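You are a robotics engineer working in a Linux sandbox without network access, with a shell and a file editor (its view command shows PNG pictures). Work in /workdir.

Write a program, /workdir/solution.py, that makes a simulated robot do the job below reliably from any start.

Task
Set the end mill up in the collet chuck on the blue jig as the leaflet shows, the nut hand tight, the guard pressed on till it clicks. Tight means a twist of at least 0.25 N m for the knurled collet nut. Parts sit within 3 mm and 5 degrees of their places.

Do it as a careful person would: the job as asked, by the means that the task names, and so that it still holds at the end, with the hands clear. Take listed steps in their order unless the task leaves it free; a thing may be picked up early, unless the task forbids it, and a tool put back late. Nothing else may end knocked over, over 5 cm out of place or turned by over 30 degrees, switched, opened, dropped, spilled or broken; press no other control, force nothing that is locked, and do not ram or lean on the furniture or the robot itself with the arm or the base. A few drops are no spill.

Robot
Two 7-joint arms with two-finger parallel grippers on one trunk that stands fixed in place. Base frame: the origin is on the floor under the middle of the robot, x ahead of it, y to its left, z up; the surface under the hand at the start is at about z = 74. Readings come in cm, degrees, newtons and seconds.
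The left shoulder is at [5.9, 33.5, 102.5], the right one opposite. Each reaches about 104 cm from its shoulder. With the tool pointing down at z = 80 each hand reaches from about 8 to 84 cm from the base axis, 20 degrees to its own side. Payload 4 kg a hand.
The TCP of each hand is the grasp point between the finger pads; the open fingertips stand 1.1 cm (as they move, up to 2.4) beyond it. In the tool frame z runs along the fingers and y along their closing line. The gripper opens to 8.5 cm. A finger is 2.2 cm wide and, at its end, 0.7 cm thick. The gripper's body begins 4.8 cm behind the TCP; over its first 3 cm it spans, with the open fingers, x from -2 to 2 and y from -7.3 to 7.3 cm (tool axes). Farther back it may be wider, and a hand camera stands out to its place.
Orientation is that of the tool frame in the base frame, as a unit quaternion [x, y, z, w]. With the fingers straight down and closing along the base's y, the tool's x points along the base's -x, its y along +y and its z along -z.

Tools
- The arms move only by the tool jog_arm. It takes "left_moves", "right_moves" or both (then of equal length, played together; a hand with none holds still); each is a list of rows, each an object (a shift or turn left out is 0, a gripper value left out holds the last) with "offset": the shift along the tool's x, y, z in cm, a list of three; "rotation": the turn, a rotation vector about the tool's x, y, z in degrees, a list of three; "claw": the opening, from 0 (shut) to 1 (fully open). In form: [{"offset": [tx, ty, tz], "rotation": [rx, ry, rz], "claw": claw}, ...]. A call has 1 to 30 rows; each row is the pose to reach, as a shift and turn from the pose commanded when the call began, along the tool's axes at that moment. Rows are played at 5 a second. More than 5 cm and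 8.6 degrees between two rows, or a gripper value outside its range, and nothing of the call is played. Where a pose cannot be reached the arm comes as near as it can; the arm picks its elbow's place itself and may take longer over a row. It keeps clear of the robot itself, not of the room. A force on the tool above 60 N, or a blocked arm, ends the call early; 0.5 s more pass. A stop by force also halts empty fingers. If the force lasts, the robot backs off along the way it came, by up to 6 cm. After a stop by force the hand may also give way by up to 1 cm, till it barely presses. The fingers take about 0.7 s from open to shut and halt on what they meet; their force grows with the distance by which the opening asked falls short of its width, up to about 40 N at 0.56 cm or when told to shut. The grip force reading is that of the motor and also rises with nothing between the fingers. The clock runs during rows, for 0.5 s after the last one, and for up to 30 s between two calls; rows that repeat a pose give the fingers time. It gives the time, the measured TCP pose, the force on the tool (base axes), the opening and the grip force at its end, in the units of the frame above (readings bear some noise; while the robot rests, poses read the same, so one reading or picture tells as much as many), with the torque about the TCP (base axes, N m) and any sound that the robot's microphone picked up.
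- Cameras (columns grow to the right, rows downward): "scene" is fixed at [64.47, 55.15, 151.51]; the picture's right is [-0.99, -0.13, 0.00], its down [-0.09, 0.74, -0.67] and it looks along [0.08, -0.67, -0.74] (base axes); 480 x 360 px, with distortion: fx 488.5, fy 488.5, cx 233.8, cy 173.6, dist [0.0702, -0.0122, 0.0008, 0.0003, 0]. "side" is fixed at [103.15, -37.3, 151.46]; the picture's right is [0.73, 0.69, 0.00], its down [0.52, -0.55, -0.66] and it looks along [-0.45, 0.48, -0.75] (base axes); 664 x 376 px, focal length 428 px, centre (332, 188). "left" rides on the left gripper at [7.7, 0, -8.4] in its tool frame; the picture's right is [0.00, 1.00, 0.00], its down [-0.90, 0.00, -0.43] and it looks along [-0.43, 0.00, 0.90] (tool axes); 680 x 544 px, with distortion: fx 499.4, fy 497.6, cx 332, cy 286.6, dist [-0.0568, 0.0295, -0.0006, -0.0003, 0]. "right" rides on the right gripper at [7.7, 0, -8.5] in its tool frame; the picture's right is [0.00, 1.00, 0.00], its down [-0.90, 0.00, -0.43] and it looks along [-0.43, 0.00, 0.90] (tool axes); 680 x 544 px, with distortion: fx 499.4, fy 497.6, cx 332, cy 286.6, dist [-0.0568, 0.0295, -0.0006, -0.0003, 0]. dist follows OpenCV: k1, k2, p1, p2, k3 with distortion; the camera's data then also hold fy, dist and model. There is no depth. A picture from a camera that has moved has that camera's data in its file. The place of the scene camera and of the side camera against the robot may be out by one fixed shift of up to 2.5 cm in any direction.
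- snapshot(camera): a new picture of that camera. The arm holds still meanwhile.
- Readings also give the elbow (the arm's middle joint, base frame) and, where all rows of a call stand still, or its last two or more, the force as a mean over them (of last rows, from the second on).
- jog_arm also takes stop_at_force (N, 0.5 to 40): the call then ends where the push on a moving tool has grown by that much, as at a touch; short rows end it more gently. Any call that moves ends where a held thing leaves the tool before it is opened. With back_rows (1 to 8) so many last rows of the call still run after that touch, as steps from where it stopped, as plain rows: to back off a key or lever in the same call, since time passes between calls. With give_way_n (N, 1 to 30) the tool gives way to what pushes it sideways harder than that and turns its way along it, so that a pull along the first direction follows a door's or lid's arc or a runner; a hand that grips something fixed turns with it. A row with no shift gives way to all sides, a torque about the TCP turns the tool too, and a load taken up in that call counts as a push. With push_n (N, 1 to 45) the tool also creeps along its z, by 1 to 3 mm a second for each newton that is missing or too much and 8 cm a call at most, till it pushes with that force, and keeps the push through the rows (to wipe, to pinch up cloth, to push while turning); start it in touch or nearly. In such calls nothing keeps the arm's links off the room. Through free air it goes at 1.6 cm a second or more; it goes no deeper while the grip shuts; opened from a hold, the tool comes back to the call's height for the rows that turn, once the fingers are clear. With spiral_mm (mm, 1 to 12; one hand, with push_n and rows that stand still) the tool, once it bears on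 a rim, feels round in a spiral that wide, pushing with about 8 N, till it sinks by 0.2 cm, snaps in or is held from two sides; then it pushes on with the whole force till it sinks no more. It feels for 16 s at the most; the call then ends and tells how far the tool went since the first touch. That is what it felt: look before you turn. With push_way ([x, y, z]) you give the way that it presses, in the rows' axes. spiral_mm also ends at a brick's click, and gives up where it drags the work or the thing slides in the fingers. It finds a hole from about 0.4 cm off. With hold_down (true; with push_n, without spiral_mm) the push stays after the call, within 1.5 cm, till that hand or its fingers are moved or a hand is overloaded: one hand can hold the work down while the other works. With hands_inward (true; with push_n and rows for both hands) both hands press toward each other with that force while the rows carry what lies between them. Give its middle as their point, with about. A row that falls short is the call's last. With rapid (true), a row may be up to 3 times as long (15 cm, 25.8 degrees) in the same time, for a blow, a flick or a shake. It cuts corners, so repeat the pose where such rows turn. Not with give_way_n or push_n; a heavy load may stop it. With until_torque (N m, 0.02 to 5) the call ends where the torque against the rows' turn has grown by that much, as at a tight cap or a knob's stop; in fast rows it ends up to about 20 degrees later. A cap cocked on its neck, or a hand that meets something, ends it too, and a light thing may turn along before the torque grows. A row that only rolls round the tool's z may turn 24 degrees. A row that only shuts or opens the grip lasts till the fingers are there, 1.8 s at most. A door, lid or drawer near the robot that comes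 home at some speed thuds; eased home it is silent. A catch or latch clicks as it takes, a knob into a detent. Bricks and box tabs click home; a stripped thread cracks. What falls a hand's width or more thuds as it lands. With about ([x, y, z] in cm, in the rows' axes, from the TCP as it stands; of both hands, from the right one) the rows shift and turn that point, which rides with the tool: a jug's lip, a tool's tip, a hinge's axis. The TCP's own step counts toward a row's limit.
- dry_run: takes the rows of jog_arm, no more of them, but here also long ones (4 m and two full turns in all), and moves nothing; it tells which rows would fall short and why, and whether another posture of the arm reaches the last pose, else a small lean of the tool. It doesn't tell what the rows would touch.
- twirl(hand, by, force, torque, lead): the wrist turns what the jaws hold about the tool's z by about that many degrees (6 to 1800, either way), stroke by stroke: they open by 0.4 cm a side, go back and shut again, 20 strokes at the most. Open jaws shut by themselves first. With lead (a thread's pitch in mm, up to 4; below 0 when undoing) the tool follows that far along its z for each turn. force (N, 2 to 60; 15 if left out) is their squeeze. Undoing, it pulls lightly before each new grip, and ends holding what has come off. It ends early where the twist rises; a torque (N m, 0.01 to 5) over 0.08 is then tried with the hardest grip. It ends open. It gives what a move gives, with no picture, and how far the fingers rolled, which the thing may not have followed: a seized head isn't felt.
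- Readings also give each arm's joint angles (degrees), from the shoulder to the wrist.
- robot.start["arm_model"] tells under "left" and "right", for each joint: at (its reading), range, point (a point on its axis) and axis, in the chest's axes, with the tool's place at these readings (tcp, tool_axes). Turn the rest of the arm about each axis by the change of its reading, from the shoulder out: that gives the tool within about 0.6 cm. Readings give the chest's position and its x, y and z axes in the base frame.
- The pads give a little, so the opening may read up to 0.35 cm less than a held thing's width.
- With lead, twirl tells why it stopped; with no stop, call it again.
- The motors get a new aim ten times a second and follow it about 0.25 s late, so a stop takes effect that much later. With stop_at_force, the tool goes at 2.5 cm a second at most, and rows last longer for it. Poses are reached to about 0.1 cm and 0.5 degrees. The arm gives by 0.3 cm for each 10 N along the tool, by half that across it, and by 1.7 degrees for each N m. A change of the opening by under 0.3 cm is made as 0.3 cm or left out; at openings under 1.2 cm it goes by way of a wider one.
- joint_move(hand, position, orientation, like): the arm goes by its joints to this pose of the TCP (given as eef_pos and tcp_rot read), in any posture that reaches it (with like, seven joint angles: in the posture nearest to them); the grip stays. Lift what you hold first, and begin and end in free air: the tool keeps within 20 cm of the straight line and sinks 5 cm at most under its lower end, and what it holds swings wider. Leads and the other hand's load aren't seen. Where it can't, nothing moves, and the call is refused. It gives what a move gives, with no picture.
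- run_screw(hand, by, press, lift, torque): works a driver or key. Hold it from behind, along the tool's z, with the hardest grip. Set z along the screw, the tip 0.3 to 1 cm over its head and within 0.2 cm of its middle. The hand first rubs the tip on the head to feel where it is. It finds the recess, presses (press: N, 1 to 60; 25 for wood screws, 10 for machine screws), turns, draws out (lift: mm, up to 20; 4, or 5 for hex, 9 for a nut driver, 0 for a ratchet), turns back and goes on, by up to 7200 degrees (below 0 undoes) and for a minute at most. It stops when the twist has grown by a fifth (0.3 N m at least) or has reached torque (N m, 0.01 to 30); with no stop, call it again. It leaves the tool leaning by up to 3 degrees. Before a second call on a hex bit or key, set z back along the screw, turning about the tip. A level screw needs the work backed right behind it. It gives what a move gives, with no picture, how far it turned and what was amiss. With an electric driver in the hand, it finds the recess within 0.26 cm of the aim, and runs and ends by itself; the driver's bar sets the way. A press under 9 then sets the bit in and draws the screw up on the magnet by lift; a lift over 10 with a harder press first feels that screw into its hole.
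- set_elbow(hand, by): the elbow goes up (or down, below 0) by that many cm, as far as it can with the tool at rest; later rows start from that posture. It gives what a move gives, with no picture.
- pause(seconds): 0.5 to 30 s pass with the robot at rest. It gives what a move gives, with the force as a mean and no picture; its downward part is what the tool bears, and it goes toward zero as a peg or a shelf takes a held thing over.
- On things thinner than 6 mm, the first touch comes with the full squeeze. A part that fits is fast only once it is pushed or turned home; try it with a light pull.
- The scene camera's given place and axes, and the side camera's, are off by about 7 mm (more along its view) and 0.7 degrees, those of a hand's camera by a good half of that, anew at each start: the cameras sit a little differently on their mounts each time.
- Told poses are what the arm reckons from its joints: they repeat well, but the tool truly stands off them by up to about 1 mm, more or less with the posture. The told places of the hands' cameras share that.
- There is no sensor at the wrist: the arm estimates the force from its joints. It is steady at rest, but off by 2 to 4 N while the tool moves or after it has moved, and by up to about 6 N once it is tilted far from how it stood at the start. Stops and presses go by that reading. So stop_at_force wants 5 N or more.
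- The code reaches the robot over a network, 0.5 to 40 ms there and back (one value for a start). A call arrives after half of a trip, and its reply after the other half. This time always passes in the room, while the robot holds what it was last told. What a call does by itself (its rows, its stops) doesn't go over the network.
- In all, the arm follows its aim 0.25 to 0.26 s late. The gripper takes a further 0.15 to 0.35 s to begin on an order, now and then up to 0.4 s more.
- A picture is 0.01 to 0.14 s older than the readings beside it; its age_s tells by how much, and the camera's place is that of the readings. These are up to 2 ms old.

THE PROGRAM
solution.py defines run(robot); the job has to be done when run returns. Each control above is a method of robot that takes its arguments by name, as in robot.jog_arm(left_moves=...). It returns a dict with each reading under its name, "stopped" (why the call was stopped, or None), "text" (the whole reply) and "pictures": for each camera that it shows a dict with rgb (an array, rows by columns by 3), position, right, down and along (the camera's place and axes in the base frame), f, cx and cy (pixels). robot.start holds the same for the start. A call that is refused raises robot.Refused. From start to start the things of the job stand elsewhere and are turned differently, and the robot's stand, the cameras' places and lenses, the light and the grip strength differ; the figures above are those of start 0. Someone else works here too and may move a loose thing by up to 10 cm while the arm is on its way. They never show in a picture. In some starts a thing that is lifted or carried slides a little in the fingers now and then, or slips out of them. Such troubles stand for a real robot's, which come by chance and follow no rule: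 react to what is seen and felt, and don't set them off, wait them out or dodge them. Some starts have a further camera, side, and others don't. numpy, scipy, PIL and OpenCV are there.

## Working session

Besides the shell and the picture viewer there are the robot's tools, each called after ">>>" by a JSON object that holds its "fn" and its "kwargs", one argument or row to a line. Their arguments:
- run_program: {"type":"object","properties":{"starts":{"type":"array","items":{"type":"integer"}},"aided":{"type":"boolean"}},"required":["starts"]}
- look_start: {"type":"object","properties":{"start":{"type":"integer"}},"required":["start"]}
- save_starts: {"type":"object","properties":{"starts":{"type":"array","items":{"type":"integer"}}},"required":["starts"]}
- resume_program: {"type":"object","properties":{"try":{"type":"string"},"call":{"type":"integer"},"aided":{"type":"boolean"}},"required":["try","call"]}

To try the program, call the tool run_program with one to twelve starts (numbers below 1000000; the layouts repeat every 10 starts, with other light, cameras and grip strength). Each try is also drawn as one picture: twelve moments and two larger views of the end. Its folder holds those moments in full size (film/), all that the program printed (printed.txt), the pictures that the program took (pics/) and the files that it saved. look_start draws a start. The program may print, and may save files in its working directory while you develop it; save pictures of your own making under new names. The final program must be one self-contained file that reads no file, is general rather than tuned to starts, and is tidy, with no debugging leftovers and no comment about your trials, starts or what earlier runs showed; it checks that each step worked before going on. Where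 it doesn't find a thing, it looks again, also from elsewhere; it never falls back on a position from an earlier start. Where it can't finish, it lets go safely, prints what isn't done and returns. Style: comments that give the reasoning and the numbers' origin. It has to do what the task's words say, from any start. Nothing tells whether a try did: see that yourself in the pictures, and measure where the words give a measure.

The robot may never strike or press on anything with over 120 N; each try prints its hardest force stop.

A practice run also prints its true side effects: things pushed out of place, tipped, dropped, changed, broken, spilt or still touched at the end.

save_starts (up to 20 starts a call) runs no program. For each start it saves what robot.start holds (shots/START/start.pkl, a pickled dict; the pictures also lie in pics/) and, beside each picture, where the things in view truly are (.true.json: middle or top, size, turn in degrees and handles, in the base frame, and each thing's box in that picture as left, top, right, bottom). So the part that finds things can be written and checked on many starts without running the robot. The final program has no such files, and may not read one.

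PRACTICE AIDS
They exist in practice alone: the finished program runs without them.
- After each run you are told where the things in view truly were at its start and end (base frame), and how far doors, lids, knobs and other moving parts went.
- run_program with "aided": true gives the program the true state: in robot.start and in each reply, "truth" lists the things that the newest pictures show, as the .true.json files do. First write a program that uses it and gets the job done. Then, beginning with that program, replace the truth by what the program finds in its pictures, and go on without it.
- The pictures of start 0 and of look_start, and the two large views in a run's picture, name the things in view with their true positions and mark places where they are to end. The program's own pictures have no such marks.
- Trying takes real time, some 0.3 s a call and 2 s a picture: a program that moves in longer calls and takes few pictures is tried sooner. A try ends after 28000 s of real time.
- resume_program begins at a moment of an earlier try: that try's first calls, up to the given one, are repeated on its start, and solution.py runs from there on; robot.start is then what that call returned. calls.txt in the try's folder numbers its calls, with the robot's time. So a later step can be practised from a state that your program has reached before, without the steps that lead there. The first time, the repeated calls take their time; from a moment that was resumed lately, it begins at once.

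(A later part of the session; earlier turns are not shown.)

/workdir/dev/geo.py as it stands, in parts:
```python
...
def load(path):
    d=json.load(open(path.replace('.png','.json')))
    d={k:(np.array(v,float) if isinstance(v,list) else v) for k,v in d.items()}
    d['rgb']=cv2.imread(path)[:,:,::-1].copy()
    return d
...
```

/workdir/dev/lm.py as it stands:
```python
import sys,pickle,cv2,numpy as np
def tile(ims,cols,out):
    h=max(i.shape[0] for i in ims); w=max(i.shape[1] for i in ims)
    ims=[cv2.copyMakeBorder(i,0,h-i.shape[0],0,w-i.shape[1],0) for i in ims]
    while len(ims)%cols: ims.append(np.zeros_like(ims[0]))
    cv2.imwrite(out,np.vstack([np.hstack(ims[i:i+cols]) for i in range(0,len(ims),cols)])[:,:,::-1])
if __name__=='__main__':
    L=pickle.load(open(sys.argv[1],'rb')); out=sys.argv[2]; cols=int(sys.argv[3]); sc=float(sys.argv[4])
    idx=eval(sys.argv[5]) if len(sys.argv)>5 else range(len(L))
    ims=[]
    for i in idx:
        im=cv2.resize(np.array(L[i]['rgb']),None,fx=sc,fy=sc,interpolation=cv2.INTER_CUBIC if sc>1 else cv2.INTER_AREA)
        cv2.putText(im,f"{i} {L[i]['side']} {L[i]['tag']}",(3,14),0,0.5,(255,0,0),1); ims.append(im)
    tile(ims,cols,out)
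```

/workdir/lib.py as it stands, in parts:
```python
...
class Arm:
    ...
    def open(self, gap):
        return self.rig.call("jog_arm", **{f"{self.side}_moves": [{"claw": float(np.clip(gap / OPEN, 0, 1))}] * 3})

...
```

View /workdir/start0/pics/000_scene.png

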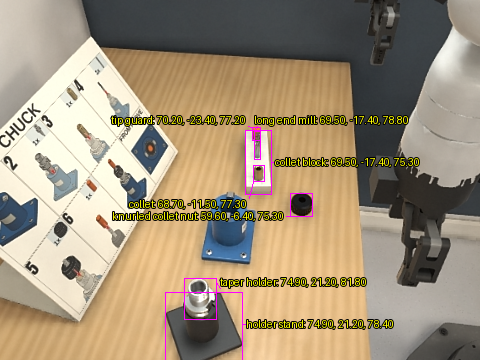

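```bash
cd /workdir && ls runs; ls runs/016*; cat runs/016*/printed.txt | head -150; ./py dev/rl.py 16 4 0.5 '[2,4,7,11,15,18,38,41,49,52,59,60,68,69,111,121]'
```

```text
002_start0
003_start0
004_start0
005_start0
006_start0
006_start4
007_start0
008_start10
009_start10
010_start10
011_start10
012_start10
013_start0
014_start0
015_start4
016_start10
calls.txt
film
film.png
log.pkl
pics
printed.txt
solution.py
[2 3s] jig 0.77 @[72.69  1.99 73.99] yaw -0.2 axis [ 0. -0.]
[35 71s] calibrated [0.79 0.81 0.81 0.75 0.78 0.81 0.87 0.86 0.84 0.82] @[73.04  1.88 73.86] yaw -0.3 axis [ 0. -0.] [ 0.15 -0.15  0.59 -0.48 -0.35  0.13] [-0.16 -0.01 -0.41  0.4  -0.2  -0.2 ]
[38 79s] stand 3 0.62 @[74.93 21.12 73.98] yaw 28.9 axis [-0. -0.]   T [74.9, 21.2, 78.4] -61.0 0 [74.0, 82.8]
[38 79s] block 0 0 None   T [69.5, -17.4, 75.3] -83.0 0 [74.0, 76.6]
[38 79s] holder 0.67 @[74.94 21.11 87.96] yaw 120.9 axis [-0.7 -0.3]   T [74.9, 21.2, 81.8] -26.0 0 [75.7, 88.0]
[38 79s] nut 0.45 @[73.1  -2.86 76.6 ] yaw 0.0 axis [-0. -0.]   T [59.6, -6.4, 75.3] -118.0 0 [74.0, 76.6]
[41 84s] stand 2 0.30 @[51.62 -1.74 74.  ] yaw 78.7 axis [-0. -0.]   T [74.9, 21.2, 78.4] -61.0 0 [74.0, 82.8]
[41 84s] block 1 0.93 @[ 69.41 -17.6   73.94] yaw 96.6 axis [ 0. -0.]   T [69.5, -17.4, 75.3] -83.0 0 [74.0, 76.6]
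[41 84s] collet 0.75 @[ 68.71 -11.66  79.13] yaw -83.4 axis [0.3 0.2]   T [68.7, -11.5, 77.3] -83.0 0 [75.4, 79.2]
[41 84s] mill 0.29 @[ 69.06 -17.5   83.24] yaw -83.4 axis [-0.1 -0.1]   T [69.5, -17.4, 78.8] -83.0 0 [74.4, 83.3]
[41 84s] nut 0.42 @[72.85  0.26 76.6 ] yaw -0.0 axis [-0.  0.]   T [59.6, -6.4, 75.3] -118.0 0 [74.0, 76.6]
[41 84s] guard 0.70 @[ 70.09 -23.58  78.94] yaw -83.4 axis [0.1 0.1]   T [70.2, -23.4, 77.2] -83.0 0 [75.4, 79.0]
[44 88s] stand 2 0.33 @[65.61 48.09 74.  ] yaw 55.8 axis [-0. -0.]   T [74.9, 21.2, 78.4] -61.0 0 [74.0, 82.8]
[44 88s] block 0 0 None   T [69.5, -17.4, 75.3] -83.0 0 [74.0, 76.6]
[44 88s] nut 0.40 @[72.47  3.72 76.6 ] yaw -0.0 axis [ 0. -0.]   T [59.6, -6.4, 75.3] -118.0 0 [74.0, 76.6]
[46 92s] stand 3 0.62 @[74.91 21.1  73.99] yaw 28.9 axis [-0. -0.]   T [74.9, 21.2, 78.4] -61.0 0 [74.0, 82.8]
[46 92s] block 0 0 None   T [69.5, -17.4, 75.3] -83.0 0 [74.0, 76.6]
[46 92s] holder 0.66 @[74.94 21.1  87.95] yaw 68.9 axis [-0.8 -0.2]   T [74.9, 21.2, 81.8] -26.0 0 [75.7, 88.0]
[46 92s] nut 0.47 @[73.09 -2.88 76.6 ] yaw 0.0 axis [-0. -0.]   T [59.6, -6.4, 75.3] -118.0 0 [74.0, 76.6]
[47 97s] grip 1.70 2.73 40.00 @[74.49 20.73 87.97] yaw 40.0 axis [ 0.32  0.27 -0.91]
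[49 101s] near stand 0.79 @[74.87 21.24 73.94] yaw 29.0 axis [ 0. -0.]   T [74.9, 21.2, 78.4] -61.0 0 [74.0, 82.8]
[49 101s] near holder 0.65 @[74.85 21.22 87.92] yaw 79.0 axis [-0.  -0.4]   T [74.9, 21.2, 81.8] -26.0 0 [75.7, 88.0]
[49 102s] grip 1.70 2.75 50.00 @[74.48 20.78 87.94] yaw 50.0 axis [ 0.27  0.32 -0.91]
[54 111s] gap 2.88
[60 127s] held holder 0.73 @[73.01  1.85 97.37] yaw -0.1 axis [ 0.  -0.1] [73.01  1.88 85.07] [73.07  1.84 85.16]   T [73.0, 1.9, 91.4] -105.0 0 [85.3, 97.6]
[62 135s] inserted @[73.1   1.87 88.66] yaw -0.2 axis [-0.3  0.3] None [-2.5  1.6  8.7]
[69 144s] seated holder 0.67 @[73.03  1.87 88.44] yaw -0.3 axis [-0.5  0.3]   T [73.1, 1.9, 82.7] -105.0 0 [76.5, 88.8]
[74 154s] stand 3 0.74 @[75.19 21.05 73.99] yaw 28.8 axis [0. 0.]   T [74.7, 21.3, 78.4] -61.0 0 [74.0, 82.8]
[74 154s] block 1 0.92 @[ 69.38 -17.6   73.95] yaw 96.6 axis [ 0. -0.]   T [69.5, -17.4, 75.3] -83.0 0 [74.0, 76.6]
[74 154s] collet 0.74 @[ 68.76 -11.71  79.14] yaw -83.4 axis [-0.3 -0.3]   T [68.7, -11.5, 77.3] -83.0 0 [75.4, 79.2]
[74 154s] mill 0.43 @[ 69.43 -17.71  83.23] yaw -83.4 axis [0.1 0.1]   T [69.5, -17.4, 78.8] -83.0 0 [74.4, 83.3]
[74 154s] nut 0.81 @[59.61 -6.58 76.59] yaw 0.0 axis [ 0. -0.]   T [59.6, -6.4, 75.3] -118.0 0 [74.0, 76.6]
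[74 154s] guard 0.65 @[ 70.07 -23.59  78.94] yaw -83.4 axis [ 0.3 -0. ]   T [70.2, -23.4, 77.2] -83.0 0 [75.4, 79.0]
[75 159s] grip 2.96 1.18 30.00 @[ 68.24 -12.01  80.32] yaw 30.0 axis [ 0.37  0.21 -0.91]
[77 162s] near block 0.94 @[ 69.43 -17.69  73.9 ] yaw -83.4 axis [0. 0.]   T [69.5, -17.4, 75.3] -83.0 0 [74.0, 76.6]
[77 162s] near collet 0.84 @[ 68.69 -11.77  79.07] yaw -83.4 axis [-0.1 -0.2]   T [68.7, -11.5, 77.3] -83.0 0 [75.4, 79.2]
[77 163s] grip 3.01 1.16 30.00 @[ 68.17 -12.07  80.25] yaw 30.0 axis [ 0.37  0.21 -0.91]
[82 171s] gap 1.96
[88 181s] held collet 0.69 @[73.02  1.71 93.36] yaw -90.0 axis [-0.6  0.5] [73.06  1.68 89.56] [73.01  1.81 89.82]   T [73.0, 2.0, 91.9] -90.0 0 [90.0, 93.8]
[91 185s] held collet 0.66 @[72.95  1.86 93.94] yaw -90.4 axis [-0.4 -0.6] [72.97  1.9  90.14] [72.92  1.85 90.06]   T [73.0, 2.2, 92.3] -90.0 1 [90.4, 94.3]
[94 189s] held collet 0.67 @[73.15  1.87 93.67] yaw -90.5 axis [-0.1 -0.2] [73.16  1.88 89.87] [73.16  1.86 89.84]   T [73.2, 2.2, 92.1] -90.0 1 [90.1, 94.0]
   >> 96 ['stopped in row 7 (right hand): the force on the tool changed by as much as was asked']
[96 193s] inserted @[73.08  1.89 92.33] yaw -90.1 axis [-0.4 -0.3] stopped in row 7 (right hand): the force on the tool changed by as much as was asked; the commanded pose now lies on the row's line, as far along as the tool got [-1.5 -0.5 -1. ]
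[103 201s] seated collet 0.28 @[72.75  2.01 88.05] yaw -0.3 axis [ 0.1 -0. ]   T [73.2, 1.6, 89.9] -86.0 13 [87.7, 92.0]
[107 214s] stand 2 0.36 @[52.07  3.92 74.  ] yaw 78.8 axis [-0.  0.]   T [74.7, 21.3, 78.4] -61.0 0 [74.0, 82.8]
[107 214s] block 1 0.93 @[ 69.39 -17.63  73.94] yaw 96.6 axis [ 0. -0.]   T [69.5, -17.5, 75.3] -83.0 0 [74.0, 76.6]
[107 214s] mill 0.46 @[ 69.4  -17.65  83.25] yaw -83.4 axis [0.3 0.2]   T [69.5, -17.5, 78.8] -83.0 0 [74.4, 83.3]
[107 214s] nut 0.86 @[59.59 -6.58 76.59] yaw 0.0 axis [ 0. -0.]   T [59.6, -6.4, 75.3] -118.0 0 [74.0, 76.6]
[107 214s] guard 0.70 @[ 70.08 -23.61  78.94] yaw -83.4 axis [-0.1  0. ]   T [70.2, -23.4, 77.2] -83.0 0 [75.4, 79.0]
[109 225s] grip 1.32 3.02 50.00 @[ 69.   -18.12  82.25] yaw 50.0 axis [ 0.27  0.32 -0.91]
[111 230s] near block 0.95 @[ 69.44 -17.67  73.9 ] yaw -83.4 axis [-0.  0.]   T [69.5, -17.5, 75.3] -83.0 0 [74.0, 76.6]
[111 230s] near mill 0.53 @[ 69.46 -17.69  83.21] yaw -83.4 axis [0.  0.1]   T [69.5, -17.5, 78.8] -83.0 0 [74.4, 83.3]
[111 230s] grip 1.32 3.02 50.00 @[ 69.06 -18.16  82.21] yaw 50.0 axis [ 0.27  0.32 -0.91]
[116 239s] gap 0.99
[122 249s] held mill 0.47 @[72.89  2.03 98.37] yaw -110.5 axis [4.  0.9] [72.26  1.9  89.49] [72.69  2.1  89.55]   T [72.6, 2.3, 94.1] -110.0 4 [89.6, 98.6]
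[125 253s] held mill 0.54 @[72.94  2.13 98.42] yaw -109.7 axis [4.4 1.6] [72.26  1.87 89.55] [72.7   2.02 89.46]   T [72.6, 2.3, 94.1] -109.0 4 [89.6, 98.6]
[128 257s] held mill 0.44 @[73.08  2.11 98.48] yaw -110.4 axis [5.2 2.6] [72.28  1.7  89.63] [72.84  2.05 89.6 ]   T [72.7, 2.2, 94.1] -109.0 5 [89.6, 98.6]
   >> 130 ['stopped in row 6 (right hand): the force on the tool changed by as much as was asked']
[130 262s] inserted @[72.96  1.91 97.62] yaw -110.5 axis [-0.3 -0.2] stopped in row 6 (right hand): the force on the tool changed by as much as was asked; the commanded pose now lies on the row's line, as far along as the tool got [-2.4 -0.4  0.1]
   >> 133 ['heard: thud']
[137 269s] seated mill 0.23 @[73.25  1.66 94.3 ] yaw -0.3 axis [0.8 0. ]   T [78.5, 3.0, 74.5] -6.0 90 [73.8, 75.2]
[141 284s] stand 4 0.77 @[74.68 20.89 74.04] yaw 29.0 axis [ 0. -0.]   T [74.7, 21.3, 78.4] -61.0 0 [74.0, 82.8]
[141 285s] block 2 0.92 @[ 69.34 -17.65  73.99] yaw 96.5 axis [0. 0.]   T [69.4, -17.5, 75.3] -83.0 0 [74.0, 76.6]
[141 285s] nut 0.20 @[44.18 -2.34 76.6 ] yaw -0.0 axis [ 0. -0.]   T [59.6, -6.4, 75.3] -118.0 0 [74.0, 76.6]
[141 285s] guard 0.00 @[ 69.71 -23.91  78.99] yaw -83.5 axis [-0. -0.]   T [70.2, -23.4, 77.2] -83.0 0 [75.4, 79.0]
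[144 297s] stand 3 0.80 @[74.73 21.23 74.  ] yaw 29.0 axis [0. 0.]   T [74.7, 21.3, 78.4] -61.0 0 [74.0, 82.8]
[144 297s] block 0 0 None   T [69.4, -17.5, 75.3] -83.0 0 [74.0, 76.6]
[144 297s] nut 0.51 @[76.72 22.24 76.61] yaw -0.0 axis [-0. -0.]   T [59.6, -6.4, 75.3] -118.0 0 [74.0, 76.6]
there is no room to take the nut
[152 319s] stand 3 0.83 @[74.73 21.27 73.96] yaw 29.0 axis [-0. -0.]   T [74.7, 21.3, 78.4] -61.0 0 [74.0, 82.8]
[152 319s] block 0 0 None   T [69.4, -17.5, 75.3] -83.0 0 [74.0, 76.6]
[152 319s] nut 0.54 @[74.59 19.58 76.62] yaw -0.0 axis [0. 0.]   T [59.6, -6.4, 75.3] -118.0 0 [74.0, 76.6]
there is no room to take the nut
[161 352s] stand 3 0.86 @[74.74 21.27 73.95] yaw 29.0 axis [0. 0.]   T [74.7, 21.3, 78.4] -61.0 0 [74.0, 82.8]
[161 352s] block 0 0 None   T [69.4, -17.5, 75.3] -83.0 0 [74.0, 76.6]
[161 352s] nut 0.66 @[75.13 20.17 76.61] yaw -0.0 axis [-0.  0.]   T [59.6, -6.4, 75.3] -118.0 0 [74.0, 76.6]
there is no room to take the nut
gave up
```

View /tmp/a.png

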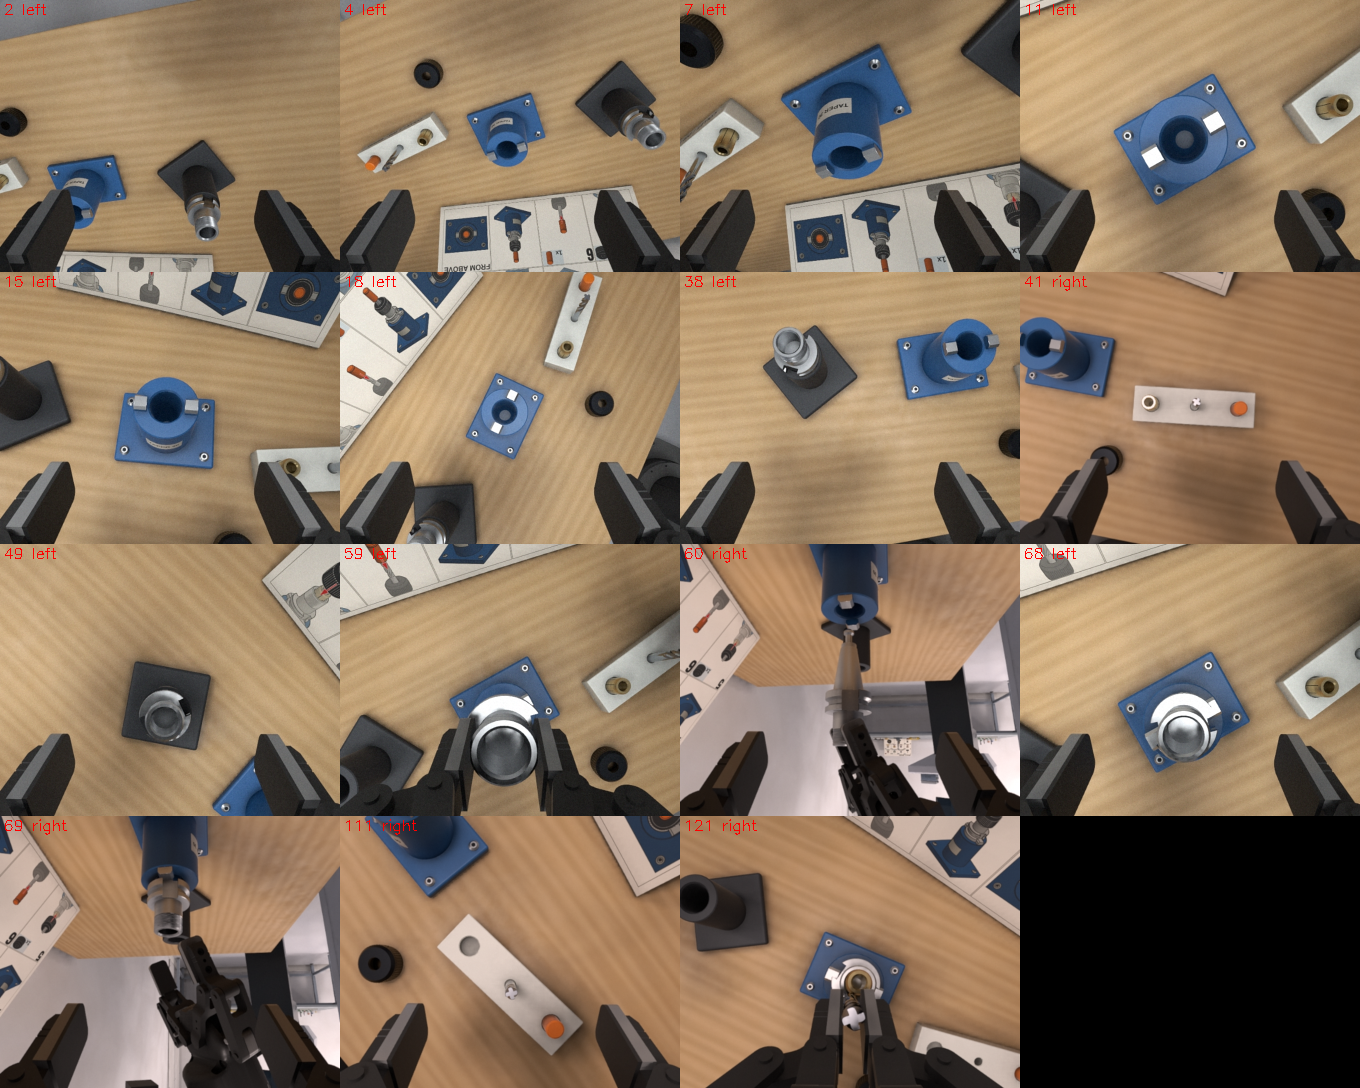

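```bash
cd /workdir && python3 - <<'E'
import json,glob
for s in range(10):
    f=glob.glob(f'shots/{s}/pics/*scene*.true.json')[0]
    T=json.load(open(f)); T=T['things'] if isinstance(T,dict) else T
    print(s,[(t['name'].split()[-1],t['centre'][:2],t['yaw']) for t in T if t['name'].split()[-1] in('jig','stand','holder','block','nut')])
print(T)
E
```

```text
0 [('holder', [74.9, 21.2], -26.0), ('nut', [59.6, -6.4], -118.0), ('block', [69.5, -17.4], -83.0), ('stand', [74.9, 21.2], -61.0)]
1 [('holder', [73.4, 25.1], -70.0), ('nut', [57.8, -5.0], -102.0)]
2 [('holder', [61.9, 11.6], -78.0), ('nut', [65.1, -18.5], -63.0), ('stand', [61.9, 11.6], -113.0), ('block', [72.9, -16.9], -96.0)]
3 [('holder', [59.3, 8.9], -52.0), ('nut', [65.1, -7.9], -117.0), ('stand', [59.3, 8.9], -87.0), ('block', [74.6, -20.7], -99.0)]
4 [('holder', [71.7, 22.3], -89.0), ('nut', [62.1, -22.7], -81.0), ('stand', [71.7, 22.3], -124.0), ('block', [69.9, -19.4], -98.0)]
5 [('holder', [60.3, 9.2], -76.0), ('nut', [60.9, -13.2], -106.0), ('stand', [60.3, 9.2], -111.0), ('block', [74.1, -22.2], -60.0)]
6 [('holder', [59.8, 10.0], -61.0), ('nut', [63.5, -18.1], -114.0), ('stand', [59.8, 10.0], -96.0), ('block', [72.2, -26.1], -87.0)]
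7 [('holder', [68.9, 16.4], -74.0), ('nut', [68.1, -11.4], -129.0), ('block', [72.1, -25.8], -64.0), ('stand', [68.9, 16.4], -109.0)]
8 [('holder', [63.8, 19.0], -46.0), ('nut', [56.5, -14.6], -81.0), ('stand', [63.8, 19.0], -81.0)]
9 [('holder', [60.8, 16.1], -77.0), ('nut', [56.0, -6.5], -89.0), ('stand', [60.8, 16.1], -112.0)]
[{'name': 'taper holder', 'centre': [60.8, 16.1, 81.8], 'size': [4.3, 4.6, 12.3], 'yaw': -77.0, 'tilt': 0, 'foot_top_z': [75.7, 88.0], 'box': [312, 295, 342, 330]}, {'name': 'collet', 'centre': [73.4, -14.5, 77.3], 'size': [2.0, 2.0, 3.8], 'yaw': -106.0, 'tilt': 0, 'foot_top_z': [75.4, 79.2], 'box': [182, 222, 192, 237]}, {'name': 'long end mill', 'centre': [71.8, -20.3, 78.8], 'size': [1.0, 1.0, 8.9], 'yaw': -106.0, 'tilt': 0, 'foot_top_z': [74.4, 83.3], 'box': [178, 189, 186, 212]}, {'name': 'knurled collet nut', 'centre': [56.0, -6.5, 75.3], 'size': [4.2, 4.2, 2.6], 'yaw': -89.0, 'tilt': 0, 'foot_top_z': [74.0, 76.6], 'box': [266, 221, 286, 242]}, {'name': 'tip guard', 'centre': [70.2, -26.1, 77.2], 'size': [1.8, 1.8, 3.6], 'yaw': -106.0, 'tilt': 0, 'foot_top_z': [75.4, 79.0], 'box': [174, 180, 183, 193]}, {'name': 'holder stand', 'centre': [60.8, 16.1, 78.4], 'size': [10.0, 10.0, 8.8], 'yaw': -112.0, 'tilt': 0, 'foot_top_z': [74.0, 82.8], 'box': [287, 303, 353, 362]}]
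```

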